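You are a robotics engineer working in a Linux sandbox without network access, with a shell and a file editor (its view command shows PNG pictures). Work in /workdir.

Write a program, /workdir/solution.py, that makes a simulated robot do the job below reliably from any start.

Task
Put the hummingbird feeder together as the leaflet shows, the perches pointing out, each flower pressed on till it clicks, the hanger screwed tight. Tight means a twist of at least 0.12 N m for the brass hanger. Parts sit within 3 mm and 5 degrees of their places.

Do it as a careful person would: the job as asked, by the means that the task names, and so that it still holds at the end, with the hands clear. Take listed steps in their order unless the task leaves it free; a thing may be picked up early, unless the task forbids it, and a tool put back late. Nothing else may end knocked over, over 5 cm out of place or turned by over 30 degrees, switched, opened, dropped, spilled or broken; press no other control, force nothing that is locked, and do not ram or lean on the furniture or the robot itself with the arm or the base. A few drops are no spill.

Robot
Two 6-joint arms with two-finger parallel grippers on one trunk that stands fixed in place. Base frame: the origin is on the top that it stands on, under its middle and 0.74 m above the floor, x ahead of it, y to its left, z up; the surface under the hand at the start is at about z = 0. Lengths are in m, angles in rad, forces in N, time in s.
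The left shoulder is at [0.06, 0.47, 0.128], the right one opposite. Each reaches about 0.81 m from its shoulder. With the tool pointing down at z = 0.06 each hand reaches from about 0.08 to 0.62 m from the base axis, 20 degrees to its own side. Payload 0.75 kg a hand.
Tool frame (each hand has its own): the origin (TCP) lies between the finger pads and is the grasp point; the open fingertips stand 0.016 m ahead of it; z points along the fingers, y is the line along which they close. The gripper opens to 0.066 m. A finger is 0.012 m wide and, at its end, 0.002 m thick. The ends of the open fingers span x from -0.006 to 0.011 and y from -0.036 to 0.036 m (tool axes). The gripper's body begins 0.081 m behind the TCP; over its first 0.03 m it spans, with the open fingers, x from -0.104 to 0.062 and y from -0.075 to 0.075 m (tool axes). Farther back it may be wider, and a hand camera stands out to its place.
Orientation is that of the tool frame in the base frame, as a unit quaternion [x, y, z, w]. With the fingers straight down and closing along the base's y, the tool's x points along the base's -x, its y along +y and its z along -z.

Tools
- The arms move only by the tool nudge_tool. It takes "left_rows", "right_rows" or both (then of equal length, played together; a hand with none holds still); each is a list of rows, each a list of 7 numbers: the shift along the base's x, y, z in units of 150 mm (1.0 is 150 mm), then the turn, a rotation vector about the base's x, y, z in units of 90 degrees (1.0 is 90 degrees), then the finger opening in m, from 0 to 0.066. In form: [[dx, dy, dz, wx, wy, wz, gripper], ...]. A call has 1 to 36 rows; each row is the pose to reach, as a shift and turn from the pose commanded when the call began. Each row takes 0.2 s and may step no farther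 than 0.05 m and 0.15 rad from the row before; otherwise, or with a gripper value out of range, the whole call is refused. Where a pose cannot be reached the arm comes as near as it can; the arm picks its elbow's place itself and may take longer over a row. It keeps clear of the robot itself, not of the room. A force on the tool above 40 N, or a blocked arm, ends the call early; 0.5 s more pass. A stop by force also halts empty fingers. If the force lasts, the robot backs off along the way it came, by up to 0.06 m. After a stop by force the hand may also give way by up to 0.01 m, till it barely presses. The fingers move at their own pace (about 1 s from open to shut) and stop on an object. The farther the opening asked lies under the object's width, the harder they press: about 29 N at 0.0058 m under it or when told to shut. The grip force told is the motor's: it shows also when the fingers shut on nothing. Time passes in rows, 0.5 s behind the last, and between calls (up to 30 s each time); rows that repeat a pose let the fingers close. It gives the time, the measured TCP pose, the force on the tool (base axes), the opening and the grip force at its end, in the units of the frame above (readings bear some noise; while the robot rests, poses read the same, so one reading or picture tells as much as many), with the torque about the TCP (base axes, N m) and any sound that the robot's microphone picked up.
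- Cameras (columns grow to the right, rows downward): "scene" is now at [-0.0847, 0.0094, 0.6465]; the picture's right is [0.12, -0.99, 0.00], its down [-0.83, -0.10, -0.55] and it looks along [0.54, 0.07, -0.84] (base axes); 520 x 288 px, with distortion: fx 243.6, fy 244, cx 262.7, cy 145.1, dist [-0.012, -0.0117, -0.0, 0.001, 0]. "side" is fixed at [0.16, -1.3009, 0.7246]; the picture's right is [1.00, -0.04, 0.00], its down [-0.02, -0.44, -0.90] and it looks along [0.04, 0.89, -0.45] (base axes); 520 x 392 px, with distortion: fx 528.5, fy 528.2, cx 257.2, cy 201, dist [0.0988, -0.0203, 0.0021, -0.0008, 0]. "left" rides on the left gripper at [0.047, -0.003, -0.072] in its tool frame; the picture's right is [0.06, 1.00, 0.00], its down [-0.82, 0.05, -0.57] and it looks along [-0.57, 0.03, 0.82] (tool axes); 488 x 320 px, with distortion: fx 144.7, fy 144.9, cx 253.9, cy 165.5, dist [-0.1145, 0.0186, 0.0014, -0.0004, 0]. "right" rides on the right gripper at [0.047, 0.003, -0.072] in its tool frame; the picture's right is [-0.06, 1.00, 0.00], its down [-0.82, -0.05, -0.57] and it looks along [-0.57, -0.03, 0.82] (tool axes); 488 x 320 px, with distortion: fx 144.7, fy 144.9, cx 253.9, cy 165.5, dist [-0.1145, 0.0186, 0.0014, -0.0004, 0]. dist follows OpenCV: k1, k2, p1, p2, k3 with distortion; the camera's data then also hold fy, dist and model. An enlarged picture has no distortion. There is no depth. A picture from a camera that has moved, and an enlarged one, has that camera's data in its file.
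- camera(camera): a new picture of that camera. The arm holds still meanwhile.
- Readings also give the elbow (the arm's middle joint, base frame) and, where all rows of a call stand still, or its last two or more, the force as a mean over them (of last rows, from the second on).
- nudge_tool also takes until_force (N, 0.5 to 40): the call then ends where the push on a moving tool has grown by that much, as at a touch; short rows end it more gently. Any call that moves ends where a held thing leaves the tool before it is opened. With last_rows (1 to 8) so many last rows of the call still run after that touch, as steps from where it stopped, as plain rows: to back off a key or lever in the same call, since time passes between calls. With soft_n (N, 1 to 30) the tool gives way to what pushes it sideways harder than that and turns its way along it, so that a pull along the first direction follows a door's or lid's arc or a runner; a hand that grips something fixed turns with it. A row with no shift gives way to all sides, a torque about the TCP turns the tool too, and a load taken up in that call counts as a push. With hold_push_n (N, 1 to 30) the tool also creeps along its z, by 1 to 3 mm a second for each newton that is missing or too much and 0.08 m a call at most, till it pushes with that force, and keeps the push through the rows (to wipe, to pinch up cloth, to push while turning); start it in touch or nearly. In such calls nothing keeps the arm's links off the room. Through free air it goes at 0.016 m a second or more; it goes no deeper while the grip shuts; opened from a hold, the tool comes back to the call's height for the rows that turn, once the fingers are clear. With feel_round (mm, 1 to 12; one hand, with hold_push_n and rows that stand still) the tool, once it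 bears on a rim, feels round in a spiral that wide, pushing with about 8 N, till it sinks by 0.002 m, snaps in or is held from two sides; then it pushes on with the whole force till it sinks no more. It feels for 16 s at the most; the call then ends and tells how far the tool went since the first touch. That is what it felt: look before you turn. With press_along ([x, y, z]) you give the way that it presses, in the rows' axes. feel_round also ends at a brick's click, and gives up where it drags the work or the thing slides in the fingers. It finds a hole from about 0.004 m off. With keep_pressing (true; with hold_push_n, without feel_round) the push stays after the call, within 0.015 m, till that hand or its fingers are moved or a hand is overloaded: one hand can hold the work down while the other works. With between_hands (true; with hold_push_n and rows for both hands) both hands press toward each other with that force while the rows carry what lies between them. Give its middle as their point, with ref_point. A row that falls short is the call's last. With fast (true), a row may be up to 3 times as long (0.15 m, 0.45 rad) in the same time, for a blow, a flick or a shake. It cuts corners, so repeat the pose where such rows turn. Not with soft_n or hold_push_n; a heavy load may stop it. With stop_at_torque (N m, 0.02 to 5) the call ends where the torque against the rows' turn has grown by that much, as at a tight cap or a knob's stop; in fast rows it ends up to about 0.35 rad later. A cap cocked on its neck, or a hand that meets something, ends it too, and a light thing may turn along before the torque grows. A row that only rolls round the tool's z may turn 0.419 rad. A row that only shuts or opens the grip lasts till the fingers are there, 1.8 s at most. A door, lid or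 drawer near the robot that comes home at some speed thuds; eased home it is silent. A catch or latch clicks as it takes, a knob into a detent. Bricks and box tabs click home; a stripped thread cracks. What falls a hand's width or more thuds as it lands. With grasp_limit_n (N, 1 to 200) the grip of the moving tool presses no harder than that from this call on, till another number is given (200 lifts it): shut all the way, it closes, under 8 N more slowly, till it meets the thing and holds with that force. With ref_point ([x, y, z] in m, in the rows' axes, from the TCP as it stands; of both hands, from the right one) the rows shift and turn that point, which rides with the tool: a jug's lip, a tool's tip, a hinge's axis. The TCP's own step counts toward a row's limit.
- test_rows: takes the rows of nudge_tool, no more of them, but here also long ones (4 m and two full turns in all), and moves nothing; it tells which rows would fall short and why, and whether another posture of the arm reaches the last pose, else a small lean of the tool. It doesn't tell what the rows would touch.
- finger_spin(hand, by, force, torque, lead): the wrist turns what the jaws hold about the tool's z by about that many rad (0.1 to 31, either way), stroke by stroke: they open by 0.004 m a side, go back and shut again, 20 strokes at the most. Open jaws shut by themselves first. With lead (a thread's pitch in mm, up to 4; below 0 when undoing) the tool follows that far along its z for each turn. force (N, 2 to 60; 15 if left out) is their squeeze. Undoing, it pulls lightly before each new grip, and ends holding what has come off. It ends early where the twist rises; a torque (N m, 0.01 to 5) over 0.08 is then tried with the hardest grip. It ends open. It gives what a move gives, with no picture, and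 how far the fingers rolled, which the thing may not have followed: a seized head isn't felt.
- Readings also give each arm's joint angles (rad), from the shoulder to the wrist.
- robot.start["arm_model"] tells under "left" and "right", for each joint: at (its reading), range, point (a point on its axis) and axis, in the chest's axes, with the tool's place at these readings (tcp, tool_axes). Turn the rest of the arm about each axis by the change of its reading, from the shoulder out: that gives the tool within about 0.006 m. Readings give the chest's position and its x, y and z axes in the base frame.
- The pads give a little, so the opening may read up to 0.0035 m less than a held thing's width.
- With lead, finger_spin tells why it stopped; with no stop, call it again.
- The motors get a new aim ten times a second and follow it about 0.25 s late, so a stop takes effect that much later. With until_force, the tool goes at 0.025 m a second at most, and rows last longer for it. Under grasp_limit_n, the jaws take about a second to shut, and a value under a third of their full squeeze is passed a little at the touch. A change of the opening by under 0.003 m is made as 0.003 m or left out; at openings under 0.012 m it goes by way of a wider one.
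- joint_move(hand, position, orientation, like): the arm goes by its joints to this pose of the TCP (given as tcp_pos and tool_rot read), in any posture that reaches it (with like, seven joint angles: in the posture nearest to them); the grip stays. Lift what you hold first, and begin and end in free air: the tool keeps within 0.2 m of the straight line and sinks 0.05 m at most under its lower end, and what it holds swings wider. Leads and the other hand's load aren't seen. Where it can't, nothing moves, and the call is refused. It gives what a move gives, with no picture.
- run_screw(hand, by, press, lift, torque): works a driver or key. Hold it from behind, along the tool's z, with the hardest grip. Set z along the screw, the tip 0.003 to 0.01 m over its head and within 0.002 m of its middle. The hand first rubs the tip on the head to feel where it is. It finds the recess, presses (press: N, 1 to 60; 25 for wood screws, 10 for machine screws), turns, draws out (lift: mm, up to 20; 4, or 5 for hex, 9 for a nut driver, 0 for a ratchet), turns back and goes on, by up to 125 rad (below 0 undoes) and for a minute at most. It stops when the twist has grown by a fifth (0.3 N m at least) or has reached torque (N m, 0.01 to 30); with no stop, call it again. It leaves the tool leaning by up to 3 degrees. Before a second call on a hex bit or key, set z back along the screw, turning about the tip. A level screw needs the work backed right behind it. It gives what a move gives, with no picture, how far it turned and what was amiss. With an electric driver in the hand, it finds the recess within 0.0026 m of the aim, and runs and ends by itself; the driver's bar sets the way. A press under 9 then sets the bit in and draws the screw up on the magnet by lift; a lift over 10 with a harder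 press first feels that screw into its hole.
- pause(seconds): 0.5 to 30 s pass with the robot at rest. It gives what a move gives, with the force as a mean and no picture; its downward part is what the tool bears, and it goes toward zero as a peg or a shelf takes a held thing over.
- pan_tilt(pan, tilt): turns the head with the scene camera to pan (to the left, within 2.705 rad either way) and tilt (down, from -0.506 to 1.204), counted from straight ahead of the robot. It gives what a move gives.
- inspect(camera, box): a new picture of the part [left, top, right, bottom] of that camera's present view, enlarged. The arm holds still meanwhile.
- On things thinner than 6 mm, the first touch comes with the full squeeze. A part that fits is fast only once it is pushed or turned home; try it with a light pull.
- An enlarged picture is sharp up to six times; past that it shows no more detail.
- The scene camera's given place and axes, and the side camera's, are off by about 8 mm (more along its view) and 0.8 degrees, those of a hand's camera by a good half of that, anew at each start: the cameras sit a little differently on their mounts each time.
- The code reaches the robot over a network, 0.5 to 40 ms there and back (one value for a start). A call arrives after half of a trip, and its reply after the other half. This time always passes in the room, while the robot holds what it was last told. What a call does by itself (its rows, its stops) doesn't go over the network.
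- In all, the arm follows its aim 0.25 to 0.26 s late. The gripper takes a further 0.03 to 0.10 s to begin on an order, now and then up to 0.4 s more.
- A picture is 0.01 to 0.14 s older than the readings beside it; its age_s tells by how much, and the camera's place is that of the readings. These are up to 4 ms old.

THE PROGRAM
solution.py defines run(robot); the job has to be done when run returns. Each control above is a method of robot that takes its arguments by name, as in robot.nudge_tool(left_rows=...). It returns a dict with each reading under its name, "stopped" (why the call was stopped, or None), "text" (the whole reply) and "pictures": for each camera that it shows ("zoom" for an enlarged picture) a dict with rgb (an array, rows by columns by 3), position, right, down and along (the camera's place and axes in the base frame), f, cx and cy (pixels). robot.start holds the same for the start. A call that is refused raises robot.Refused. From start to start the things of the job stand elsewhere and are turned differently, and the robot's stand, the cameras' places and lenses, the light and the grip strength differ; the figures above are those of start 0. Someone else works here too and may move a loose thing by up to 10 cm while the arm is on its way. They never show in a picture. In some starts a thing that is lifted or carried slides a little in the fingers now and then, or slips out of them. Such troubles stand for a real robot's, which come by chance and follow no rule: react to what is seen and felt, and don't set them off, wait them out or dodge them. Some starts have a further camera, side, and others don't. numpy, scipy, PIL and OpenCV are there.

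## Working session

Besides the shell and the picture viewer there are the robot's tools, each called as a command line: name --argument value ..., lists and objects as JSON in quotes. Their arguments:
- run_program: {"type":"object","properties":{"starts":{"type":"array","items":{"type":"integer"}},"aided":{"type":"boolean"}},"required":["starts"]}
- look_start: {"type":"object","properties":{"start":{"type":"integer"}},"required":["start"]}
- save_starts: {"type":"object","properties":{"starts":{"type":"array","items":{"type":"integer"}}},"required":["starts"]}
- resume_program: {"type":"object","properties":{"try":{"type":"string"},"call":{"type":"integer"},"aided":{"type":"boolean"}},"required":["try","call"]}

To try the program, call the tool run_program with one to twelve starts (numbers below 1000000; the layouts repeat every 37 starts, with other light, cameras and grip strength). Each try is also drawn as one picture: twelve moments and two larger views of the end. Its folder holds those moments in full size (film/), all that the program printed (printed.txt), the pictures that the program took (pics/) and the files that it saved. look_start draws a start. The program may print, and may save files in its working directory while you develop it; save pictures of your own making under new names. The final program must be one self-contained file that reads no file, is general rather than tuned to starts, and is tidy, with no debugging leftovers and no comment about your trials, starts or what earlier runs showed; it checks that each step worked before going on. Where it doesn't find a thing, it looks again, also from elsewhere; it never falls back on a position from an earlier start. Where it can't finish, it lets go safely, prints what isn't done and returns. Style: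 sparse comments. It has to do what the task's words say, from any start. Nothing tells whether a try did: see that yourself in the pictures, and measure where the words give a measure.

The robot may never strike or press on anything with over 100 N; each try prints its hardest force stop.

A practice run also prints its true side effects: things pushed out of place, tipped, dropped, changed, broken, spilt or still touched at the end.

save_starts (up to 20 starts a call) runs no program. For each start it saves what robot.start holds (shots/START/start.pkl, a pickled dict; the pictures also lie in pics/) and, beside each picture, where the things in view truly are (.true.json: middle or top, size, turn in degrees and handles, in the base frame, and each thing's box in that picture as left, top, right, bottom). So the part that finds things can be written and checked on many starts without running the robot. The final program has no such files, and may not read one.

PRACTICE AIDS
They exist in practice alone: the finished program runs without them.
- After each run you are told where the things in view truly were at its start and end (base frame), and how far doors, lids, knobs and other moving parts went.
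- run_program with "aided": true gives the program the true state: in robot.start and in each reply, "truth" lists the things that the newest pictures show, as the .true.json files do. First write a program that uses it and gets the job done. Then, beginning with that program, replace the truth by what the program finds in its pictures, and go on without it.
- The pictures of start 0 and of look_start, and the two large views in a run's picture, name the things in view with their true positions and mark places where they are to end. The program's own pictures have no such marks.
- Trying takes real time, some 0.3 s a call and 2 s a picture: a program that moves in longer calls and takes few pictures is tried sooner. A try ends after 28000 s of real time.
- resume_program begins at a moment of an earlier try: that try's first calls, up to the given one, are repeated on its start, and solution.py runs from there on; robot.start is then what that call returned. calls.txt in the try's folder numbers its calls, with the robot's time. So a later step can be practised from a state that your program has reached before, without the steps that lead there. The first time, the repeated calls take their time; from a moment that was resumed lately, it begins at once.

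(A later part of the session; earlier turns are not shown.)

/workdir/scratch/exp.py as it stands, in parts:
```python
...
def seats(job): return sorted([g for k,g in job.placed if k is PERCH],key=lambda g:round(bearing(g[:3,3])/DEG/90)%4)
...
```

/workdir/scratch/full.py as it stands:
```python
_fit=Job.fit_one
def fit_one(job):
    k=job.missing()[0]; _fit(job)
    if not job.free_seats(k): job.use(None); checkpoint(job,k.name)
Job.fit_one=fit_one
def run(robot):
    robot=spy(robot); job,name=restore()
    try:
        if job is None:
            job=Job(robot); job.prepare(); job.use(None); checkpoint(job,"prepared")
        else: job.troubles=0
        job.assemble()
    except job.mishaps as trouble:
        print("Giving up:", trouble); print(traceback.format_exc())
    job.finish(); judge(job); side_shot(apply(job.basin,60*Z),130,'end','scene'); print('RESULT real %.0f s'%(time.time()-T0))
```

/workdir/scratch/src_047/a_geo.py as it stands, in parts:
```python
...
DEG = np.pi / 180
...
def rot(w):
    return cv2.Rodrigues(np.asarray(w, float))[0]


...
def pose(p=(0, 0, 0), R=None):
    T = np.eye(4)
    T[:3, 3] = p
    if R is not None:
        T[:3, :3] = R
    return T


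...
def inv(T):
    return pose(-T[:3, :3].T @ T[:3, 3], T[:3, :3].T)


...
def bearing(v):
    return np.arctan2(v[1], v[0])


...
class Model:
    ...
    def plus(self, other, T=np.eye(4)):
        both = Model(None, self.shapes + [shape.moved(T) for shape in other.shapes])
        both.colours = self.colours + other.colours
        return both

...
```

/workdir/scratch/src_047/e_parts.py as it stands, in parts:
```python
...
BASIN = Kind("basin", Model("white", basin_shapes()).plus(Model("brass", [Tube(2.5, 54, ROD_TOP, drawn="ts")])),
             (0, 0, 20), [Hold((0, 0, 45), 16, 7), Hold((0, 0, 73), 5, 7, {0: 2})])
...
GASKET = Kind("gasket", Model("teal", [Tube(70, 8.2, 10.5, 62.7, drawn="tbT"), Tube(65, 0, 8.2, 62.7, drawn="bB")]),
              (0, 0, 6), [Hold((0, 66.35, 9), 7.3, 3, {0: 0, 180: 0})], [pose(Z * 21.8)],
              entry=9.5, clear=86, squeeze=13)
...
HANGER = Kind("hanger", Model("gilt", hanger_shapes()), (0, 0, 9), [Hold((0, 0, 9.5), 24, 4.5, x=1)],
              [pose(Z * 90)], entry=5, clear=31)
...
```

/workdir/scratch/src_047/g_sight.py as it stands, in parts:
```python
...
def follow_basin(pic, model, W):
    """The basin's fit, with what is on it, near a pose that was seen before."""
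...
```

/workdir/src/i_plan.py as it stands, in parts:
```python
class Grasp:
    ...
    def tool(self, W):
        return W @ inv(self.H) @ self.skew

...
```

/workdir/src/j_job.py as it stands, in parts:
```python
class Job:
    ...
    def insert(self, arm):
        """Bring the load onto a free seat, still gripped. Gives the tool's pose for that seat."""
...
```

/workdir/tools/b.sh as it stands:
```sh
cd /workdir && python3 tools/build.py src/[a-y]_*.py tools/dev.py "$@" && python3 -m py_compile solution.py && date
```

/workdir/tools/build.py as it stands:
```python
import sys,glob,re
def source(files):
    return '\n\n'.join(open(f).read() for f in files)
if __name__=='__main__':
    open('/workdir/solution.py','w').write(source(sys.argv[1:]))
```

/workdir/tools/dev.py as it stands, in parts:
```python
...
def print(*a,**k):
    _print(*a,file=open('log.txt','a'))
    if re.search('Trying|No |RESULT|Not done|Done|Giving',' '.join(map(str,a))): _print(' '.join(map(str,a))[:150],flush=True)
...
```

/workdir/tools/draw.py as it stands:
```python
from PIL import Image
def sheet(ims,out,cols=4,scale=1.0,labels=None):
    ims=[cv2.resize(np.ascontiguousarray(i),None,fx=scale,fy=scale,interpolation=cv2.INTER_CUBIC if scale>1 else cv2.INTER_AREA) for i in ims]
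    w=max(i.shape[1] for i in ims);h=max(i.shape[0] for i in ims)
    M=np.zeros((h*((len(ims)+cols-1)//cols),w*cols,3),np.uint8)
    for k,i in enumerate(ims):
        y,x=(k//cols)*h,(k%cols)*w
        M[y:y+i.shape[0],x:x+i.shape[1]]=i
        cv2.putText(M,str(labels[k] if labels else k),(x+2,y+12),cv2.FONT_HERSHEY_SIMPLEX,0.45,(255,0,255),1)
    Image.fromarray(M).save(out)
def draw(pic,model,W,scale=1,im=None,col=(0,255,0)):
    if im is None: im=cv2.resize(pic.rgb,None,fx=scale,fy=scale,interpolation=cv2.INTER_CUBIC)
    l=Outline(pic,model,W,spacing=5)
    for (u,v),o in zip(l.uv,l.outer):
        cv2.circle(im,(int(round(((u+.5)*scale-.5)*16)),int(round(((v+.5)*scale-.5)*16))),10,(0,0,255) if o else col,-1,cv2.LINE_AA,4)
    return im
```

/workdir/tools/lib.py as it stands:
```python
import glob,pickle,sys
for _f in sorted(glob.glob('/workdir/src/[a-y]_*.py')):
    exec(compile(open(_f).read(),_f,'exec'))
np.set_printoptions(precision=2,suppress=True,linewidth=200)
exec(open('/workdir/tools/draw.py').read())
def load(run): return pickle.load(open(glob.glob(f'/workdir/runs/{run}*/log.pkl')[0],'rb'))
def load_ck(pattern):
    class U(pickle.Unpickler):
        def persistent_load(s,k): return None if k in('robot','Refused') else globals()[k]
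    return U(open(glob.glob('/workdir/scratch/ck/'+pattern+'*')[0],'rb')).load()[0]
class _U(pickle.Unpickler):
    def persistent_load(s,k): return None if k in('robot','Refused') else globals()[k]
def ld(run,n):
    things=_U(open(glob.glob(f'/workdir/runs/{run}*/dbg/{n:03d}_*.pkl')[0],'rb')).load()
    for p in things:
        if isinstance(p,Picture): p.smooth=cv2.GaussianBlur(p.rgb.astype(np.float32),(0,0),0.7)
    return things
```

```bash
cd /workdir && cat > scratch/t20.py <<'EOF'
import sys; sys.path.insert(0,'tools')
exec(open('tools/lib.py').read())
for n in (175,176,177,178):
    try:
        things=ld('050_start27',n)
        print(n,[type(t).__name__ for t in things])
    except Exception as e: print(n,e)
EOF
python3 scratch/t20.py; grep -n -i -E "hanger|#17[3-9]|17[3-9]_" runs/050_start27*/log.txt | tail -40
```

```text
175 ['Picture', 'ndarray', 'list', 'NoneType']
176 ['Picture', 'Grasp']
177 ['Picture', 'ndarray', 'list', 'NoneType']
178 ['Picture', 'ndarray', 'list', 'ndarray']
28:[ 115   146] identify hanger #34 #35 score 0.98/0.70 share 1.00 [439.2 325.5  11.3] tilt 0@1 yaw 89
259:[ 743   914] identify hanger #169 #170 score 0.97/0.61 share 1.00 [439.4 325.5  10.8] tilt 0@-13 yaw 89
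261:[ 745   919]   follow hanger #171 score 0.97/0.70 share 1.00 [ 1.5  0.4  0.2 -0.2 -3.5 -6.8]
265:[ 755   930]   feeder #173 score 0.91/0.87 share 0.65 [-0.8  1.1 -0.4  0.7 -0.1 -0.1]
267:[ 757   934]   held #174 score 0.91/0.69 share 0.94 hold moved [ 0.7 -0.3 -0.9] [ 0.2 -0.2  0.6]
268:[ 758   934]   feeder #175 score 0.86/0.87 share 0.63 [ 0.5 -1.1  1.  -0.1  0.4  0.2]
272:[ 771   963]   held #176 score 0.90/0.82 share 0.94 hold moved [ 1.  -0.1 -1.4] [0.4 1.5 9.9]
273:[ 772   963]   feeder #177 score 0.13/0.19 share 0.61 [-1.4 -0.8  2.3  0.   0.1 -1.2]
274:[ 773   963]   feeder #178 score 0.50/0.53 share 0.68 [274.3 -30.   20. ] tilt 0@-42 yaw -55
275:[ 773   963]   feeder #179 score 0.38/0.35 share 0.71 [284.8 -20.2   8.4] tilt 1@-156 yaw -58
286:[ 795   996]   follow hanger #187 score 0.93/0.85 share 1.00 [ -0.5  -0.3   0.5  -0.5  -2.2 -15.1]
287:[ 795   996]   follow hanger #188 score 0.70/0.89 share 1.00 [ -0.9   0.9   0.5   3.1   1.8 -14.5]
288:[ 795   996]   follow hanger #189 score 0.56/0.84 share 1.00 [-0.5  0.8  0.4  1.1  0.  11. ]
289:[ 795   996]   follow hanger #190 score 0.57/0.88 share 1.00 [-0.1  1.2  0.6  1.9  0.1  2.8]
290:[ 795   996]   follow hanger #191 score 0.60/0.87 share 1.00 [ 0.6  1.2  0.6  2.6 -1.6  1.5]
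291:[ 795   996]   follow hanger #192 score 0.94/0.87 share 1.00 [ 0.4  0.5  0.5 -0.1  1.7 13.1]
304:[ 961  1204]   confirm hanger True real 1952
305:[ 963  1209] CHECKPOINT hanger call 963 t 1208.7
```

```bash
cd /workdir && cat src/a_geo.py src/b_chain.py src/c_picture.py | head -420
```

```text
import contextlib
import copy
import functools
import itertools
import re

import cv2
import numpy as np
from scipy.optimize import least_squares
from scipy.spatial import ConvexHull
from scipy.spatial.transform import Rotation

X, Y, Z = np.eye(3)
DEG = np.pi / 180


def norm(v):
    return np.linalg.norm(v, axis=-1)


def unit(v):
    v = np.asarray(v, float)
    return v / np.maximum(norm(v), 1e-12)[..., None]


def rot(w):
    return cv2.Rodrigues(np.asarray(w, float))[0]


def rotvec(R):
    return Rotation.from_matrix(R[:3, :3]).as_rotvec()


def pose(p=(0, 0, 0), R=None):
    T = np.eye(4)
    T[:3, 3] = p
    if R is not None:
        T[:3, :3] = R
    return T


def turn(w):
    return pose(R=rot(w))


def inv(T):
    return pose(-T[:3, :3].T @ T[:3, 3], T[:3, :3].T)


def apply(T, P):
    return np.asarray(P, float) @ T[:3, :3].T + T[:3, 3]


def angle(a, b):
    return np.arctan2(norm(np.cross(a, b)), np.dot(a, b))


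def align(a, b):
    """The least rotation that takes direction a to b."""
    return rot(unit(np.cross(a, b)) * angle(a, b))


def heading(a):
    return np.array([np.cos(a), np.sin(a), 0.0])


def bearing(v):
    return np.arctan2(v[1], v[0])


def flat(v):
    return np.asarray(v, float) * [1, 1, 0]


def raised(T, by):
    return pose(Z * by) @ T


def swung(T, w, about):
    """T turned by the rotation vector w about a point."""
    return pose(about) @ turn(w) @ pose(-about) @ T


def wrap(a, period=2 * np.pi):
    return (a + period / 2) % period - period / 2


def frame(z, x):
    z = unit(z)
    y = unit(np.cross(z, x))
    return np.column_stack([np.cross(y, z), y, z])


def along(a, b, step):
    n = max(1, int(norm(b - a) / step))
    return a + (np.arange(n)[:, None] + 0.5) / n * (b - a), np.tile(unit(b - a), (n, 1))


class Tube:
    """A cylinder about the z of its frame, hollow if inner is given."""

    def __init__(self, outer, z0, z1, inner=0.0, at=(0, 0, 0), R=None, solid=True, drawn="tbs"):
        self.outer, self.inner, self.z0, self.z1 = outer, inner, z0, z1
        self.T, self.solid, self.drawn = pose(at, R), solid, drawn
        self.back = inv(self.T)
        self.middle, self.size = apply(self.T, Z * (z0 + z1) / 2), np.hypot(outer, (z1 - z0) / 2)

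    def moved(self, T):
        T = T @ self.T
        return Tube(self.outer, self.z0, self.z1, self.inner, T[:3, 3], T[:3, :3], self.solid, self.drawn)

    def hit(self, eye, dirs, grow=0.0):
        o, d = apply(self.back, eye), dirs @ self.T[:3, :3]
        a = np.maximum(d[:, 0] ** 2 + d[:, 1] ** 2, 1e-12)
        mid = -(d[:, :2] @ o[:2]) / a
        near = o[0] ** 2 + o[1] ** 2 - a * mid ** 2

        def span(r):
            half = np.sqrt(np.maximum(r * r - near, 0) / a)
            return mid - half, mid + half

        dz = np.where(np.abs(d[:, 2]) < 1e-9, 1e-9, d[:, 2])
        s0, s1 = (self.z0 - grow - o[2]) / dz, (self.z1 + grow - o[2]) / dz
        t0, t1 = span(self.outer + grow)
        t0, t1 = np.maximum(t0, np.minimum(s0, s1)), np.minimum(t1, np.maximum(s0, s1))
        if self.inner:
            h0, h1 = span(self.inner - grow)
            t0 = np.where((t0 >= h0) & (t0 < h1), h1, t0)
        return np.where((t0 < t1) & (t1 > 0), t0, np.inf)

    def distance(self, P):
        Q = apply(self.back, P)
        r = np.hypot(Q[:, 0], Q[:, 1])
        a = np.maximum(r - self.outer, self.inner - r) if self.inner else r - self.outer
        b = np.maximum(Q[:, 2] - self.z1, self.z0 - Q[:, 2])
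        return np.hypot(np.maximum(a, 0), np.maximum(b, 0)) + np.minimum(np.maximum(a, b), 0)

    def edges(self, eye, step):
        o, out = apply(self.back, eye), []
        circles = dict(t=(self.outer, self.z1), b=(self.outer, self.z0),
                       T=(self.inner, self.z1), B=(self.inner, self.z0))
        for key, (r, z) in circles.items():
            if key in self.drawn:
                n = max(8, int(2 * np.pi * r / step))
                c, s = np.cos(np.arange(n) * 2 * np.pi / n), np.sin(np.arange(n) * 2 * np.pi / n)
                out.append((np.column_stack([r * c, r * s, np.full(n, z)]), np.column_stack([-s, c, 0 * c])))
        far = np.hypot(o[0], o[1])
        if "s" in self.drawn and far > self.outer:
            for side in (-1, 1):
                p = self.outer * heading(bearing(o) + side * np.arccos(self.outer / far))
                out.append(along(p + Z * self.z0, p + Z * self.z1, step))
        return [(apply(self.T, P), D @ self.T[:3, :3].T) for P, D in out]


class Block:
    """The convex hull of some corners."""

    def __init__(self, corners, solid=True, lines=None):
        self.corners, self.solid = np.array(corners, float), solid
        self.middle = self.corners.mean(0)
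        self.size = norm(self.corners - self.middle).max()
        hull = ConvexHull(self.corners)
        self.planes = hull.equations[np.unique(hull.equations.round(5), axis=0, return_index=True)[1]]
        on = np.abs(self.corners @ self.planes[:, :3].T + self.planes[:, 3]) < 1e-3
        self.lines = lines if lines is not None else [
            (i, j) for i in range(len(on)) for j in range(i) if (on[i] & on[j]).sum() > 1]

    def moved(self, T):
        return Block(apply(T, self.corners), self.solid, self.lines)

    def hit(self, eye, dirs, grow=0.0):
        slope = dirs @ self.planes[:, :3].T
        slope = np.where(np.abs(slope) < 1e-9, 1e-9, slope)
        t = (np.reshape(grow, (-1, 1)) - (self.planes[:, :3] @ eye + self.planes[:, 3])) / slope
        t0, t1 = np.where(slope < 0, t, -np.inf).max(1), np.where(slope > 0, t, np.inf).min(1)
        return np.where((t0 < t1) & (t1 > 0), t0, np.inf)

    def distance(self, P):
        return (P @ self.planes[:, :3].T + self.planes[:, 3]).max(1)

    def edges(self, eye, step):
        return [along(self.corners[i], self.corners[j], step) for i, j in self.lines]


def box(xs, ys, zs, T=np.eye(4), **options):
    return Block(apply(T, [(x, y, z) for x in xs for y in ys for z in zs]), **options)


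def first_hit(shapes, eye, dirs, grow=0.0):
    t = np.full(len(dirs), np.inf)
    for shape in shapes:
        if shape.solid:
            to = shape.middle - eye
            near = to @ to - (dirs @ to) ** 2 < (shape.size + 2 * grow) ** 2
            if near.any():
                t[near] = np.minimum(t[near], shape.hit(eye, dirs[near], grow))
    return t


class Model:
    """Shapes, each with the name of its colour."""

    def __init__(self, colour, shapes):
        self.shapes, self.colours = list(shapes), [colour] * len(shapes)

    def plus(self, other, T=np.eye(4)):
        both = Model(None, self.shapes + [shape.moved(T) for shape in other.shapes])
        both.colours = self.colours + other.colours
        return both

    def distance(self, P):
        """The least distance of these points from the model, below 0 if one is inside."""
        return min(shape.distance(P).min(initial=1e3) for shape in self.shapes if shape.solid)

    def points(self):
        """Points all over its edges."""
        eyes = [500 * heading(k * np.pi / 4) + 30 * Z for k in range(3)]
        P = np.vstack([P for eye in eyes for shape in self.shapes for P, _ in shape.edges(eye, 2.5)])
        return P[np.unique(P.round(1), axis=0, return_index=True)[1]]

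    def edges(self, eye, step, gap):
        """Visible edge points, their directions, the side of the background (0: neither) and their shapes."""
        found = [(P, D, np.full(len(P), k)) for k, shape in enumerate(self.shapes) for P, D in shape.edges(eye, step)]
        P, D, owner = (np.concatenate(v) for v in zip(*found))
        far, dirs = norm(P - eye), unit(P - eye)
        solid = np.array([shape.solid for shape in self.shapes])[owner]
        seen = norm(np.cross(dirs, D)) > 0.12
        for k, shape in enumerate(self.shapes):
            if shape.solid:
                seen &= shape.hit(eye, dirs, np.where((owner == k) | ~solid, -0.03, 0.03)) > far
        P, D = P[seen], D[seen]
        side = unit(np.cross(D, P - eye)) * gap
        free = np.isinf(first_hit(self.shapes, eye, unit(np.vstack([P + side, P - side]) - eye))).reshape(2, -1)
        return P, D, free[0].astype(int) - free[1], owner[seen]
JOINTS = [0, 1, 3, 4, 5, 6]


def read_pose(reply, hand):
    return pose(np.array(reply[hand + "_tcp_pos"]) * 1000,
                Rotation.from_quat(reply[hand + "_tool_rot"]).as_matrix())


def twist(A, B):
    """Shift and turn, in base axes, from pose A to pose B."""
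    return np.r_[B[:3, 3] - A[:3, 3], rotvec(B[:3, :3] @ A[:3, :3].T)]


class Chain:
    """Kinematics of one arm."""

    def __init__(self, start, hand):
        model = start["arm_model"][hand]
        chest = pose(np.array(start["chest position"]) * 1000, np.array(start["chest axes"]).T)
        self.home = np.array(model["at"])[JOINTS]
        self.low, self.high = np.array(model["range"])[JOINTS].T
        self.points = apply(chest, np.array(model["point"])[JOINTS] * 1000)
        self.axes = unit(np.array(model["axis"])[JOINTS] @ chest[:3, :3].T)
        tool = np.array(model["tool_axes"])
        self.tool = chest @ pose(np.array(model["tcp"]) * 1000, frame(tool[2], tool[0]))
        self.span = norm(self.points[2] - self.points[1]) + norm(self.points[4] - self.points[2]) - 13

    def links(self, q):
        T, points, axes = np.eye(4), [], []
        for point, axis, by in zip(self.points, self.axes, q - self.home):
            points.append(apply(T, point))
            axes.append(T[:3, :3] @ axis)
            R = rot(axis * by)
            T = T @ pose(point - R @ point, R)
        return T @ self.tool, np.array(points), np.array(axes)

    def forward(self, q):
        return self.links(q)[0]

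    def slack(self, q):
        """How much farther the arm could stretch."""
        points = self.links(q)[1]
        return self.span - norm(points[4] - points[1])

    def jacobian(self, q):
        T, points, axes = self.links(q)
        return T, np.vstack([np.cross(axes, T[:3, 3] - points).T, axes.T])

    def refine(self, goal, q):
        for _ in range(40):
            T, J = self.jacobian(q)
            e = twist(T, goal)
            if norm(e[:3]) < 0.005 and norm(e[3:]) < 2e-5:
                return q
            W = np.array([1, 1, 1, 200, 200, 200])
            J = J * W[:, None]
            dq = np.linalg.solve(J.T @ J + 4 * np.eye(6), J.T @ (e * W))
            q = q + dq * min(1, 0.4 / np.abs(dq).max())
        return None

    def steps(self, a, b):
        """Joint angles on the way from a to b, none farther from the one before than a row may go."""
        step = twist(self.forward(a), self.forward(b))
        n = int(max(norm(step[:3]) / 45, norm(step[3:]) / 0.135, np.abs(b - a).max() / 0.3)) + 1
        qs = np.linspace(a, b, n + 1)
        return [b] if n == 1 else sum(map(self.steps, qs[:-1], qs[1:]), [])

    def allows(self, q, passing=False):
        """Whether the joints are off their ends, the wrist is bent and the elbow keeps over the table."""
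        elbow, spare = self.links(q)[1][2], 0.04 if passing else 0.08
        inside = (q > self.low + spare).all() and (q < self.high - spare).all() and q[4] > 3.1 * spare
        return inside and abs(elbow[1]) < 632 + 20 * passing and elbow[0] > -170 - 20 * passing

    def inverse(self, goal):
        """The elbow-up joint angles for a tool pose, or None if it is out of reach."""
        wrist = apply(goal, apply(inv(self.tool), self.points[4])) - self.points[0]
        was = self.points[4] - self.points[0]
        swing = wrap(bearing(wrist) - bearing(was)) * self.axes[0, 2]
        if norm(wrist + self.points[0] - self.points[1]) > self.span:
            return None
        q = np.array([self.home[0] + swing, 0.2, 1.5, 0, 1.4, 0])
        T, _, axes = self.links(q)
        q[5] = bearing(T[:3, :3].T @ align(goal[:3, 2], T[:3, 2]) @ goal[:3, 0]) * (axes[5] @ T[:3, 2])
        q = self.refine(goal, q)
        if q is None or abs(q[3]) > 1.6:
            return None
        q[5] = wrap(q[5])
        return q if self.allows(q) else None
class Picture:
    """One picture with its lens. `place` is the camera's pose; `hidden` lists models in the way, with their poses."""

    def __init__(self, data):
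        self.rgb = np.asarray(data["rgb"])
        self.height, self.width = self.rgb.shape[:2]
        self.f = float(data["f"])
        self.K = np.array([[self.f, 0, data["cx"]], [0, data.get("fy", self.f), data["cy"]], [0, 0, 1]], float)
        self.dist = np.array(data.get("dist", np.zeros(5)), float)
        self.place = pose(np.array(data["position"]) * 1000, frame(data["along"], data["right"]))
        self.smooth = cv2.GaussianBlur(self.rgb.astype(np.float32), (0, 0), 0.7)
        self.tints, self.hidden = {}, []

    def project(self, P):
        P = np.atleast_2d(P)
        z = np.maximum(P[:, 2], 0.35 * np.hypot(P[:, 0], P[:, 1]) + 1e-6)
        x, y = P[:, 0] / z, P[:, 1] / z
        if self.dist.any():
            k1, k2, p1, p2, k3 = self.dist
            r = x * x + y * y
            x, y = x * k + 2 * p1 * x * y + p2 * (r + 2 * x * x), y * k + 2 * p2 * x * y + p1 * (r + 2 * y * y)
        return np.column_stack([x * self.K[0, 0] + self.K[0, 2], y * self.K[1, 1] + self.K[1, 2]])

    def rays(self, uv):
        uv = np.asarray(uv, float).reshape(-1, 1, 2)
        xy = cv2.undistortPointsIter(uv, self.K, self.dist, None, None, (cv2.TERM_CRITERIA_COUNT, 30, 0))[:, 0]
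        return unit(np.column_stack([xy, np.ones(len(xy))]))

    def pixels(self, P):
        return self.project(apply(inv(self.place), P))

    def ground(self, uv, z):
        dirs = self.rays(uv) @ self.place[:3, :3].T
        return self.place[:3, 3] + dirs * ((z - self.place[2, 3]) / np.minimum(dirs[:, 2], -0.05))[:, None]

    def depth(self, P, things, grow):
        """How far the lines of sight to these points run before they meet one of the things."""
        far = np.full(len(P), np.inf)
        for model, T in things:
            eye, Q = apply(inv(T), self.place[:3, 3]), apply(inv(T), P)
            far = np.minimum(far, first_hit(model.shapes, eye, unit(Q - eye), grow))
        return far

    def clear(self, P):
        """Which of these points nothing hides."""
        return self.depth(P, self.hidden, 0.6) > norm(P - self.place[:3, 3])

    def scale(self, point):
        """Pixels to the millimetre."""
        return self.f / norm(point - self.place[:3, 3])

    def behind(self, *things):
        """The same picture with more things in the way."""
        pic = copy.copy(self)
        pic.hidden = self.hidden + list(things)
        return pic

    def shows(self, uv, border=0):
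        return ((uv >= border) & (uv <= np.array([self.width, self.height]) - 1 - border)).all(1)


def sample(image, uv):
    uv = np.asarray(uv, np.float32)
    return cv2.remap(image, uv[..., 0], uv[..., 1], cv2.INTER_LINEAR, borderMode=cv2.BORDER_REPLICATE)


def enlarged(robot, camera, lens, uv):
    size = np.array([lens.width, lens.height])
    low, high = np.clip(uv.min(0), 0, size), np.clip(uv.max(0), 0, size)
    half = size / 2 * np.clip(((high - low) / size).max(), 1 / 6, 1)
    middle = np.clip((low + high) / 2, half, size - half)
    reply = robot.inspect(camera=camera, box=[int(round(v)) for v in (*(middle - half), *(middle + half))])
    return Picture(reply["pictures"]["zoom"])


def ball(centre, radius):
    return centre + radius * unit([(x, y, z) for x in (-1, 0, 1) for y in (-1, 0, 1) for z in (-1, 0, 1)])
```

```bash
cd /workdir && cat > scratch/t20.py <<'EOF'
import sys; sys.path.insert(0,'tools')
exec(open('tools/lib.py').read())
pic6,load=ld('050_start27',176)
pic,basin,placed,at=ld('050_start27',177)
model=BASIN.model
for k,g in placed:
    if k is not GASKET: model=model.plus(k.model,g)
Wh=pic.tool@load.H
print(Wh[:3,3],basin[:3,3],HANGER.seats[0][:3,3],HANGER.clear,HANGER.entry)
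for dz in (0,10):
  for yaw in (-20,-10,0,10,20):
    W=pose(Wh[:3,3]-Z*(HANGER.seats[0][2,3]+dz),rot(Z*yaw*DEG)@basin[:3,:3])
    f=follow_basin(pic,model,W); print(dz,yaw,'%.2f %.2f'%(f.score,f.inner),f.W[:3,3]-basin[:3,3],f.W[:3,3]-W[:3,3],bearing((inv(basin)@f.W)[:,0])/DEG)
EOF
python3 scratch/t20.py; cat src/g_sight.py | sed -n 1,235p
```

```text
[276.23 -31.29 116.5 ] [253.3  -16.54  -0.59] [ 0.  0. 90.] 31 5
0 -20 0.92 0.74 [ 22.44 -11.39  26.5 ] [-0.49  3.36 -0.59] -16.881438156247782
0 -10 0.92 0.74 [ 22.42 -11.37  26.5 ] [-0.51  3.38 -0.59] -16.876641162905145
0 0 0.45 0.34 [ 22.73 -11.71  27.3 ] [-0.2   3.04  0.21] -8.445596995709653
0 10 0.39 0.33 [ 22.75 -11.72  27.3 ] [-0.18  3.04  0.21] 4.771682002995264
0 20 0.31 0.34 [ 22.76 -11.67  27.29] [-0.18  3.09  0.19] 21.19694636035134
10 -20 0.92 0.74 [ 22.45 -11.4   26.49] [-0.48  3.35  9.4 ] -16.88170253877329
10 -10 0.48 0.52 [ 21.59 -12.96  22.26] [-1.35  1.79  5.17] -16.66926253290361
10 0 0.26 0.28 [ 21.71 -13.59  21.69] [-1.22  1.16  4.6 ] -7.342998203706986
10 10 0.19 0.26 [ 22.36 -12.67  25.09] [-0.57  2.08  8.  ] 10.610965074339124
10 20 0.15 0.29 [ 21.1  -13.66  19.69] [-1.84  1.09  2.59] 26.09393620577995
TABLE = ((20, -560), (560, 580))
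CLOTH_HEIGHT = 80
# The ring in which a part's colour should show, and the one in which it should not.
BLOTS = {BASIN: (0, 64, 99, 101), COVER: (0, 68, 85, 95), GASKET: (61, 72, 42, 52), MOAT: (0, 22, 45, 55),
         FLOWER: (0, 15, 45, 55), PERCH: (0, 9, 45, 55), GUARD: (0, 7, 17, 23), HANGER: (0, 10, 45, 55)}


class TopView:
    """Pictures redrawn as if seen from straight above, at the height of the parts."""

    STEP = 1.5

    def __init__(self, pics, low, high, z=15.0):
        self.low = np.array(low[:2], float)
        grid = np.meshgrid(*(np.arange(a, b, self.STEP) for a, b in zip(low[:2], high[:2])), indexing="ij")
        self.P = np.stack([*grid, np.full(grid[0].shape, z)], -1)
        self.smooth, self.tints = np.full(self.P.shape, (115, 130, 120), np.float32), {}
        P = self.P.reshape(-1, 3)
        for pic in pics:
            uv = pic.pixels(P)
            seen = pic.shows(uv, 1)
            seen[seen] = np.isinf(pic.depth(P[seen], pic.hidden, 3.5))
            seen = seen.reshape(grid[0].shape)
            self.smooth[seen] = sample(pic.smooth, uv.reshape(*seen.shape, 2))[seen]

    def pixels(self, P):
        return ((P[..., :2] - self.low) / self.STEP)[..., ::-1]

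    def ring(self, inner, outer):
        s = np.arange(-int(outer / self.STEP), int(outer / self.STEP) + 1) * self.STEP
        r = np.hypot(*np.meshgrid(s, s))
        return ((r >= inner) & (r <= outer)).astype(np.uint8)

    def mean(self, image, inner, outer):
        ring = self.ring(inner, outer)
        return cv2.filter2D(image, -1, ring / ring.sum(), borderType=cv2.BORDER_REPLICATE)

    def heights(self):
        things = cv2.morphologyEx(ramp(clutter(self), 0.3, 0.7), cv2.MORPH_OPEN, self.ring(0, 2))
        low = cv2.dilate(np.maximum(10 * tint(self, "wood"), 36 * things), self.ring(0, 14))
        return np.maximum(low, cv2.dilate(CLOTH_HEIGHT * self.cloth, self.ring(0, 24)))

    def cloth(self):
        return cv2.morphologyEx((tint(self, "blue") > 0.5).astype(np.uint8), cv2.MORPH_OPEN, self.ring(0, 12))

    def distances(self, taken):
        return np.minimum(cv2.distanceTransform((~taken).astype(np.uint8), cv2.DIST_L2, 5), 1e3) * self.STEP

    def spots(self, kind, count=8):
        """Where a part of this kind may be, the likeliest place first."""
        own, sizes = tint(self, kind.colour), BLOTS[kind]
        if kind is HANGER:
            own = np.maximum(own, ramp(cv2.morphologyEx(tint(self, "gilt"), cv2.MORPH_TOPHAT, self.ring(0, 20)), 0.25, 0.7))
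        if sizes[1] < 30:
            large = self.distances(own < 0.4) > sizes[1] + 13
            own = own * (self.distances(large) > sizes[1] + 22)
        if kind is PERCH:
            own = cv2.morphologyEx(own, cv2.MORPH_CLOSE, self.ring(0, 6))
        outside = cv2.dilate(self.mean(own, 0, 5), self.ring(*sizes[2:])) if kind is BASIN else self.mean(own, *sizes[2:])
        leaflet = (self.P[..., 0] > 500 - sizes[1]) & (np.abs(self.P[..., 1] - 40) < 240)
        likely = (self.mean(own, *sizes[:2]) - outside) * ~leaflet
        if kind is HANGER:
            loop = self.mean(own, 10, 15) - self.mean(own, 0, 8.5) - self.mean(own, 19, 24)
            likely *= 0.3 + ramp(cv2.dilate(loop, self.ring(44, 62)), 0.2, 0.45)
        for body, radius in (((0, 0, 0), 65), ((45, 470, 0), 118), ((45, -470, 0), 118)):
            likely[norm(flat(self.P) - body) < radius] = 0
        likely, found = likely * (likely >= cv2.dilate(likely, self.ring(0, 10))), []
        while len(found) < count and likely.max() > 0.1:
            found.append(self.P.reshape(-1, 3)[likely.argmax()])
            likely[norm(self.P - found[-1]) < (42 if kind is PERCH else max(1.7 * sizes[1], 25))] = 0
        return found


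def clutter(pic):
    return np.max([tint(pic, name) for name in ("red", "yellow", "brass", "green", "teal", "blue", "dark", "brown")], 0)


def attitudes(kind):
    """The ways a part may lie, each with a handicap for being unlikely and the degrees that it may be off."""
    def all_round(count, tip=0, spin=0, handicap=0.0, period=360, spread=12):
        R = rot(Y * tip * DEG) @ rot(Z * spin * DEG)
        return [(rot(Z * DEG * period * k / count) @ R, handicap, spread) for k in range(count)]

    if kind is PERCH:
        ways = [(0, 0, 0), (20, 0, 0.02), (-22, 0, 0.02), (20, 90, 0.02), (20, -90, 0.02), (-157, 0, 0.06),
                (50, 0, 0.08), (75, 0, 0.08), (-55, 0, 0.08), (-90, 0, 0.08), (70, 90, 0.08), (70, -90, 0.08)]
        return sum((all_round(24, *way) for way in ways), [])
    if kind is FLOWER:
        return (all_round(5, period=72, spread=2) + all_round(5, 180, 0, 0.05, 72, 2) + all_round(20, 77, 0, 0.02)
                + all_round(20, 72, 36, 0.02) + all_round(12, 25, 0, 0.08) + all_round(12, 50, 0, 0.06)
                + all_round(12, 105, 0, 0.06))
    if kind is GUARD:
        return (all_round(1, spread=2) + all_round(1, 180, 0, 0.05, spread=2) + all_round(20, 78, 0, 0.03)
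                + all_round(12, 35, 0, 0.12) + all_round(12, 112, 0, 0.1))
    if kind is HANGER:
        return sum((all_round(36, 98, spin) for spin in (0, 45, 90, 135)), all_round(8, period=180, spread=2))
    if kind is MOAT:
        return all_round(1, spread=4) + all_round(6, 168, 0, 0.08) + all_round(16, 82, 0, 0.08) + all_round(8, 25, 0, 0.06)
    over = all_round(1, 180, 0, 0.05, spread=5) + all_round(8, 158, 0, 0.08) if kind is GASKET else []
    return all_round(1, spread=5) + all_round(8, 22, 0, 0.06) + over


def presence(pic, kind, W):
    """How much of a part's colour shows where it should. A part that is out of sight counts as there."""
    P = apply(W, kind.points[::1 + len(kind.points) // 400])
    seen = (pic.depth(P, [(kind.model, W)], -0.8) < pic.depth(P, pic.hidden, 1.5)) & pic.shows(pic.pixels(P), 2)
    return sample(tint(pic, kind.colour), pic.pixels(P[seen])[None]).mean() if seen.mean() > 0.15 else 1.0


def overlap(pic, kind, W):
    """How well a part's shape and the patch of its colour cover each other."""
    s = np.linspace(-1, 1, 41) * (kind.radius + 3)
    P = apply(W, kind.mark) + np.stack(np.meshgrid(s, s), -1).reshape(-1, 2) @ pic.place[:3, :2].T
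    inside, own = np.isfinite(pic.depth(P, [(kind.model, W)], 0)), sample(tint(pic, kind.colour), pic.pixels(P)[None])[0]
    clear = pic.clear(P)
    return (own * inside) @ clear / max(1, np.maximum(own, inside) @ clear)


def by_holes(pic, W):
    """The cover's pose, turned so that its holes lie where it is least red."""
    holes = np.array([46 * heading(k * np.pi / 2) + 4 * heading(j * np.pi / 3) + 9.5 * Z for k in range(4) for j in range(6)])
    turned = [W @ turn(Z * a * DEG) for a in range(-44, 46, 2)]
    return min(turned, key=lambda V: sample(pic.smooth[..., 0] - pic.smooth[..., 1], pic.pixels(apply(V, holes))[None]).sum())


def worth(fit):
    return fit.score + 0.4 * fit.inner


def polish(pics, kind, W, prior, reach=3.0):
    swell = 200 / kind.radius ** 2 if len(pics) > 1 else 0.01
    fit = Fit(pics, kind.model, W, np.clip(reach * pics[0].scale(W[:3, 3]), 6, 18), prior, swell=swell)
    if kind is COVER:
        W = fit.W = by_holes(pics[0], fit.W)
    fit = Fit(pics, kind.model, fit.W, 6, prior, W, swell)
    if kind is GUARD:
        # In shade its edges are faint, and those of a shadow as strong.
        fit.score += min(np.mean([overlap(pic, kind, fit.W) for pic in pics]), 0.5) - 0.27
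    return fit


def guesses(pic, kind, at, floors):
    """Poses that a part whose bulk shows at a point may have, each with its prior and handicap."""
    trials, uv = [], pic.pixels(at)
    marks = [kind.mark] + {PERCH: [29 * X + 3 * Z], HANGER: [54 * Z]}.get(kind, [])
    for floor, mark, (R, handicap, spread) in itertools.product(floors, marks, attitudes(kind)):
        height = (R @ mark)[2] - kind.lowest(pose(R=R)) + floor
        W, score = slide(pic, kind.model, pose(pic.ground(uv, height)[0] - R @ mark, R), 11 * pic.scale(at))
        score += overlap(pic, kind, W) if kind is GUARD else 0
        trials.append((score - handicap + 0.15 * (spread < 6), handicap, spread, W))
    found, tried = [], []
    for score, handicap, spread, W in sorted(trials, key=lambda trial: -trial[0]):
        if len(tried) == 10 or score < 0.12:
            break
        if sum(angle(W[:3, 2], V[:3, 2]) < 0.4 for V in tried) < 3:
            tried.append(W)
            prior = trust(10, [spread, spread, 12], at=kind.mark)
            fit = polish([pic], kind, W, prior)
            if fit.score > 0.58 and fit.share > 0.4:
                found.append((worth(fit) - handicap, fit.W, prior, handicap))
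    return [guess[1:] for guess in sorted(found, key=lambda guess: -guess[0])[:6]]


def triangulated(pics, kind, W):
    """W, moved along the first picture's line of sight to where the second one shows the part."""
    V = slide(pics[1], kind.model, W, 13 * pics[1].scale(W[:3, 3]))[0]
    a, b = apply(W, kind.mark), apply(V, kind.mark)
    u, v = unit(a - pics[0].place[:3, 3]), unit(b - pics[1].place[:3, 3])
    return pose(u * np.linalg.lstsq(np.column_stack([u, -v]), b - a, rcond=None)[0][0]) @ W


def identify(pics, kind, guessed):
    """The guess that suits two pictures best, fitted to both, or None."""
    fits = []
    for W, prior, handicap in guessed:
        for start in (W, triangulated(pics, kind, W)):
            fit = polish(pics, kind, start, prior)
            if fit.score > 0.66 and kind.lowest(fit.W) > -6:
                fits.append((worth(fit) - handicap, fit))
    return max(fits, key=lambda pair: pair[0])[1] if fits else None


def follow_part(pic, kind, W):
    """A part's fit near a pose that was seen before. Only a wide part shows its height and lean in one picture."""
    height, lean = (8, 8) if kind.wide else (0.5, 1.5)
    prior = trust([10, 10, height], [lean, lean, 12], W[:3, :3].T, kind.mark)
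    slid = slide(pic, kind.model, W, 7 * pic.scale(W[:3, 3]))[0]
    return max((polish([pic], kind, start, prior, 2.0) for start in (W, raised(slid, W[2, 3] - slid[2, 3]))), key=worth)


def fit_droop(pic, W):
    """The fit of a perch on its post at W, in a picture from its side."""
    W = follow_part(pic, PERCH, W @ turn(Y * 3 * DEG)).W
    return Fit([pic], PERCH.model, W, 6, trust([3, 3, 2], [1.5, 8, 8], at=PERCH.mark))


def follow_basin(pic, model, W):
    """The basin's fit, with what is on it, near a pose that was seen before."""
    def fitted(start, degrees=0):
        prior, start = trust([8, 8, 4], [0.4, 0.4, 5]), start @ turn(Z * degrees * DEG)
        rough = Fit([pic], model, start, np.clip(4 * pic.scale(W[:3, 3]), 8, 18), prior)
        return Fit([pic], model, rough.W, 5, prior, start)

    best = fitted(W)
    if best.score < 0.85:
        slid = slide(pic, model, W, 16 * pic.scale(W[:3, 3]))[0]
        best = max([best] + [fitted(slid, degrees) for degrees in (0, -6, 6)], key=worth)
    return best


def search_basin(pic, model, at, yaw):
    """The basin's fit about a point, however it is turned."""
    starts = [slide(pic, model, pose(flat(at), rot(Z * (yaw + a * DEG))), 25 * pic.scale(at)) for a in range(-40, 46, 5)]
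    starts = sorted(starts, key=lambda start: -start[1])[:3]
    return max((follow_basin(pic, model, W) for W, _ in starts), key=worth)


def fit_load(pic, load):
    """The held part's fit. The jaws leave it free only to slide along their faces and to swing about their line."""
    kind, W = load.kind, pic.tool @ load.H
    line = load.H[:3, :3].T @ Y
    loose = kind is FLOWER
    prior = trust([2, 1 if loose else 0.3, 1.5], [4 if loose else 1, 4, 1 if kind is PERCH else 10],
                  frame(Z, np.cross(line, Z)), load.point)
    reach = np.clip(2.5 * pic.scale(W[:3, 3]), 8, 20)
    best = Fit([pic], kind.model, W, reach, prior)
    if worth(best) < 1.0 and best.score < 0.92:
        moves = [(0, 0, 0, a) for a in (-12, 12, -25, 25, -42, 42)] + [(3, 0, 0, 0), (-3, 0, 0, 0), (0, 0, 3.5, 0)]
        for *shift, degrees in moves:
            start = swung(pose(pic.tool[:3, :3] @ shift) @ W, pic.tool[:3, 1] * degrees * DEG, apply(W, load.point))
            fit = Fit([pic], kind.model, Fit([pic], kind.model, start, reach, prior).W, 8, prior)
            best = fit if worth(fit) > worth(best) + 0.06 and fit.score > best.score - 0.05 else best
    return best
```

```bash
cd /workdir && sh tools/b.sh scratch/full.py && ls runs | tail -8 && cat scratch/t18.py && awk 'length>125{print FILENAME": "FNR": "length}' src/*.py; python3 -m pyflakes --version 2>&1 | head -1
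```

```text
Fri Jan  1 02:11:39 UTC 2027
050_start21
050_start22
050_start27
050_start28
050_start3
050_start5
050_start8
051_start21
import glob,re,sys
rows=[]
for f in sorted(glob.glob('runs/%s*/log.txt'%sys.argv[1])):
    L=open(f).read().split('\n'); cur=None; pend=None
    for l in L:
        m=re.search(r'access (\d) (\w+) .*hold \[\s*(\S+)\s+\S+\s+(\S+)\] side (\S+) tilt (\d+)',l)
        if m: cur=m.groups(); follows=0; continue
        m=re.search(r'DROOP (\d).*TRUE (.*)',l)
        if m:
            t=dict(re.findall(r'(\d):(\d+)/',m[2]))
            if pend and pend[0] in t: rows.append((pend[2][0]+pend[3],abs(int(pend[4])),int(pend[5]),pend[1][0],f[9:16],pend[0],pend[6],t[pend[0]]))
            pend=None; last=t; follows=1; continue
        m=re.search(r'follow perch.*share \S+ (.*)',l)
        if m and cur and follows: pend=cur+(m[1],)
        if 'Trying' in l: pend=None
for r in sorted(rows): print(*r)
src/g_sight.py: 123: 126
src/g_sight.py: 125: 126
python3.13: No module named pyflakes
```

resume_program --try "050_start21" --call 870 --aided true

```text
start 21: the program ran to its end; ended at 1248 s after 80 calls; force stops 0; side effects: none; picture: runs/052_start21/film.png
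truly, at the start (base frame, m): nectar basin middle [0.344, -0.003, 0.047], turned 179.0 degrees; feeder perch middle [0.19, 0.193, 0.018], turned 90.0 degrees; feeder perch middle [0.224, 0.348, 0.018], turned -58.0 degrees; feeder perch middle [0.221, 0.126, 0.012], turned -13.0 degrees; feeder perch middle [0.245, 0.273, 0.018], turned -105.0 degrees; basin gasket middle [0.388, 0.215, 0.015], turned -90.0 degrees; feeder cover middle [0.352, -0.341, 0.027], turned 170.0 degrees; bee guard middle [0.336, -0.202, 0.023], turned 65.0 degrees; bee guard middle [0.447, -0.17, 0.023], turned -175.0 degrees; bee guard middle [0.409, -0.141, 0.023], turned -49.0 degrees; bee guard middle [0.332, -0.126, 0.013], turned -111.0 degrees; ant moat middle [0.436, 0.335, 0.023], turned 109.0 degrees; feeder flower middle [0.172, -0.098, 0.011], turned -83.0 degrees; feeder flower middle [0.118, -0.224, 0.011], turned 2.0 degrees; feeder flower middle [0.197, -0.246, 0.021], turned 163.0 degrees; feeder flower middle [0.229, -0.359, 0.021], turned -75.0 degrees
truly, at the end (base frame, m): nectar basin middle [0.189, -0.002, 0.047], turned -180.0 degrees; feeder perch middle [0.121, -0.07, 0.016], turned -135.0 degrees; feeder perch middle [0.12, 0.067, 0.016], turned 135.0 degrees; feeder perch middle [0.257, 0.067, 0.016], turned 45.0 degrees; feeder perch middle [0.258, -0.07, 0.016], turned -44.0 degrees; feeder cover middle [0.189, -0.002, 0.043], turned 180.0 degrees; ant moat middle [0.189, -0.001, 0.073], turned 111.0 degrees; feeder flower middle [0.156, 0.031, 0.048], turned -21.0 degrees; feeder flower middle [0.157, -0.034, 0.048], turned 138.0 degrees; feeder flower middle [0.222, -0.034, 0.048], turned 87.0 degrees; feeder flower middle [0.221, 0.031, 0.048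], turned -65.0 degrees; brass hanger middle [0.189, -0.002, 0.124], turned -107.0 degrees; blue t-shirt middle [0.285, -0.566, 0.028], its own corners (two of the hem, then the upper outer ends) [[0.222, -0.548, 0.002], [0.251, -0.635, 0.002], [0.281, -0.662, 0.001], [0.241, -0.484, 0.001]], the middle of its top edge [0.385, -0.587, 0.002], 20% lying open; hummingbird feeder parts board middle [0.311, 0.251, 0.01], turned -90.0 degrees; hummingbird feeder parts board middle [0.315, -0.25, 0.014], turned -90.0 degrees
Done: the flowers clicked, the hanger is tight, the perches are within 1.1 degrees.
RESULT real 235 s
```

```bash
cd /workdir && cat runs/052_start21/log.txt | cut -c1-220 | tail -60; python3 scratch/t18.py 052
```

```text
restore /workdir/scratch/ck/1096.0_0.2727_0.5527_0.2028.pkl 9.999999999998899e-05
[ 872  1097] access 0 left view side 90 tilt 30 hold [ 0.   0.  10.5] side 180 tilt 1 tests 0
[ 874  1101]   feeder #1 score 0.91/0.70 share 0.31 [-0.9  0.7  1.9  0.3 -0.1  0.1]
[ 874  1101]   follow perch #2 score 0.96/0.79 share 0.95 [-0.3 -0.6  0.7 -0.4  0.8  0.3]
[ 874  1101]   DROOP 0 #3 score 0.97/0.77 share 1.00 [-0.3 -0.4  1.2 -0.5  4.4  0.1] TRUE 0:5/0 1:5/0 2:5/0 3:5/0
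[ 876  1106]   follow perch #4 score 0.97/0.89 share 0.67 [ 1.4  1.5 -0.1  0.   0.6  0.3]
[ 888  1122] access 1 left view side -90 tilt 30 hold [ 0.   0.  13.5] side -180 tilt 1 tests 2
[ 891  1131]   feeder #5 score 0.85/0.76 share 0.25 [-0.9  0.2  0.1 -0.4 -0.4  0.7]
[ 891  1131]   follow perch #6 score 0.94/0.82 share 0.95 [-0.3  1.   0.5  0.5  1.3 -0.3]
[ 891  1131]   DROOP 1 #7 score 0.94/0.81 share 0.97 [-0.3  0.9  0.8  0.7  4.8 -0.2] TRUE 0:0/-1 1:5/0 2:5/0 3:5/0
[ 893  1136]   follow perch #8 score 0.97/0.87 share 0.72 [ 0.6 -1.3  0.5 -0.3 -0.5  0.1]
[ 903  1156] access 2 right view side 90 tilt 30 hold [ 0.   0.  10.5] side 180 tilt 0 tests 2
[ 906  1162]   feeder #9 score 0.90/0.70 share 0.31 [-4.7 -9.1 -0.5 -0.1 -0.1 -3.3]
[ 906  1162]   follow perch #10 score 0.98/0.83 share 0.99 [ 0.  -0.   1.1  0.1  1.1  0.4]
[ 906  1162]   DROOP 2 #11 score 0.99/0.81 share 1.00 [-0.   0.5  1.8  0.2  4.5  0.3] TRUE 0:0/0 1:1/0 2:5/0 3:5/0
[ 908  1167]   follow perch #12 score 1.00/0.89 share 0.64 [-1.4  1.1  0.3  0.1  0.8  0.2]
[ 916  1178] access 3 right view side -90 tilt 30 hold [ 0.   0.  10.5] side -180 tilt 12 tests 2
[ 919  1187]   feeder #13 score 0.92/0.75 share 0.26 [1.5 1.6 1.3 0.8 0.1 0.9]
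[ 919  1187]   follow perch #14 score 0.96/0.71 share 0.93 [-0.2  0.8  0.1 -0.1  0.7 -0. ]
[ 919  1187]   DROOP 3 #15 score 0.97/0.72 share 0.94 [-0.2  0.8  0.2 -0.1  3.9 -0. ] TRUE 0:1/0 1:1/0 2:0/0 3:5/0
[ 921  1194]   follow perch #16 score 0.91/0.81 share 0.83 [ 0.5 -0.   0.9  0.4 -0.  -0.1]
[ 930  1210] access 0 left view side 90 tilt 30 hold [ 0.   0.  10.5] side 180 tilt 1 tests 2
[ 932  1214]   feeder #17 score 0.98/0.75 share 0.31 [ 4.1  7.1 -1.4 -0.2 -0.1  2.8]
[ 932  1214]   follow perch #18 score 0.98/0.80 share 0.91 [ 0.3 -0.4 -0.1 -0.5 -2.8  0.2]
[ 932  1214]   DROOP 0 #19 score 0.99/0.80 share 0.91 [ 0.3 -0.5 -0.2 -0.5  0.1  0.3] TRUE 0:1/0 1:1/0 2:0/0 3:1/1
[ 935  1218] access 1 left view side -90 tilt 30 hold [ 0.   0.  10.5] side 180 tilt 11 tests 4
[ 937  1223]   feeder #20 score 0.89/0.75 share 0.26 [-1.3  0.3  0.8 -0.4  0.3  0.2]
[ 937  1223]   follow perch #21 score 0.95/0.85 share 0.92 [ 0.3  0.6  0.1  0.5 -2.   0. ]
[ 937  1223]   DROOP 1 #22 score 0.95/0.85 share 0.91 [0.3 0.6 0.  0.5 0.9 0. ] TRUE 0:1/0 1:1/0 2:0/0 3:1/1
[ 939  1229] access 2 right view side 90 tilt 30 hold [ 0.   0.  10.5] side 180 tilt 0 tests 4
[ 942  1236]   feeder #23 score 0.88/0.73 share 0.31 [-5.3 -9.5 -0.7 -0.   0.2 -3.1]
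[ 942  1236]   follow perch #24 score 0.98/0.63 share 0.94 [ 0.5  0.  -0.3  0.2 -3.7 -0.5]
[ 942  1236]   DROOP 2 #25 score 0.98/0.64 share 0.93 [ 0.5 -0.1 -0.5  0.3 -1.  -0.5] TRUE 0:1/0 1:1/0 2:0/0 3:1/1
[ 942  1236] access 3 right view side -90 tilt 30 hold [ 0.   0.  10.5] side -180 tilt 12 tests 4
[ 944  1241]   feeder #26 score 0.91/0.75 share 0.27 [ 1.7  2.   1.4  0.4 -0.3  0.1]
[ 944  1241]   follow perch #27 score 0.95/0.75 share 0.91 [ 0.3  0.4 -0.6 -0.1 -3.3  0.8]
[ 944  1241]   DROOP 3 #28 score 0.97/0.76 share 0.87 [ 0.4  0.7 -1.1 -0.1 -0.7  0.7] TRUE 0:1/0 1:1/0 2:0/0 3:1/1
Done: the flowers clicked, the hanger is tight, the perches are within 1.1 degrees.
[ 950  1248] TRUTH nectar basin r 0.0 at -45.0 z 47 [0.0, 0.094] yaw -45.0 tilt 0
[ 950  1248] TRUTH feeder perch r 96.2 at 0.0 z 16 [0.008, 0.024] yaw 0.0 tilt 0
[ 950  1248] TRUTH feeder perch r 97.6 at 0.0 z 16 [0.008, 0.024] yaw 0.0 tilt 1
[ 950  1248] TRUTH feeder perch r 96.9 at 0.4 z 16 [0.008, 0.024] yaw 0.0 tilt 1
[ 950  1248] TRUTH feeder perch r 96.9 at 0.4 z 16 [0.008, 0.024] yaw 1.0 tilt 1
[ 950  1248] TRUTH feeder cover r 0.0 at -45.0 z 43 [0.026, 0.06] yaw -45.0 tilt 0
[ 950  1248] TRUTH ant moat r 1.0 at -45.0 z 73 [0.06, 0.085] yaw -24.0 tilt 0
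[ 950  1248] TRUTH feeder flower r 46.7 at 0.0 z 48 [0.037, 0.059] yaw 24.0 tilt 0
[ 950  1248] TRUTH feeder flower r 45.3 at 0.0 z 48 [0.037, 0.059] yaw 3.0 tilt 0
[ 950  1248] TRUTH feeder flower r 46.0 at 0.9 z 48 [0.037, 0.059] yaw 42.0 tilt 0
[ 950  1248] TRUTH feeder flower r 46.0 at 0.9 z 48 [0.037, 0.059] yaw -20.0 tilt 0
[ 950  1248] TRUTH brass hanger r 0.0 at -45.0 z 124 [0.085, 0.164] yaw 28.0 tilt 0
RESULT real 235 s
010.5 180 0 r start21 2 [-1.4  1.1  0.3  0.1  0.8  0.2] 0
010.5 180 1 l start21 0 [ 1.4  1.5 -0.1  0.   0.6  0.3] 0
010.5 180 12 r start21 3 [ 0.5 -0.   0.9  0.4 -0.  -0.1] 1
013.5 180 1 l start21 1 [ 0.6 -1.3  0.5 -0.3 -0.5  0.1] 1
```

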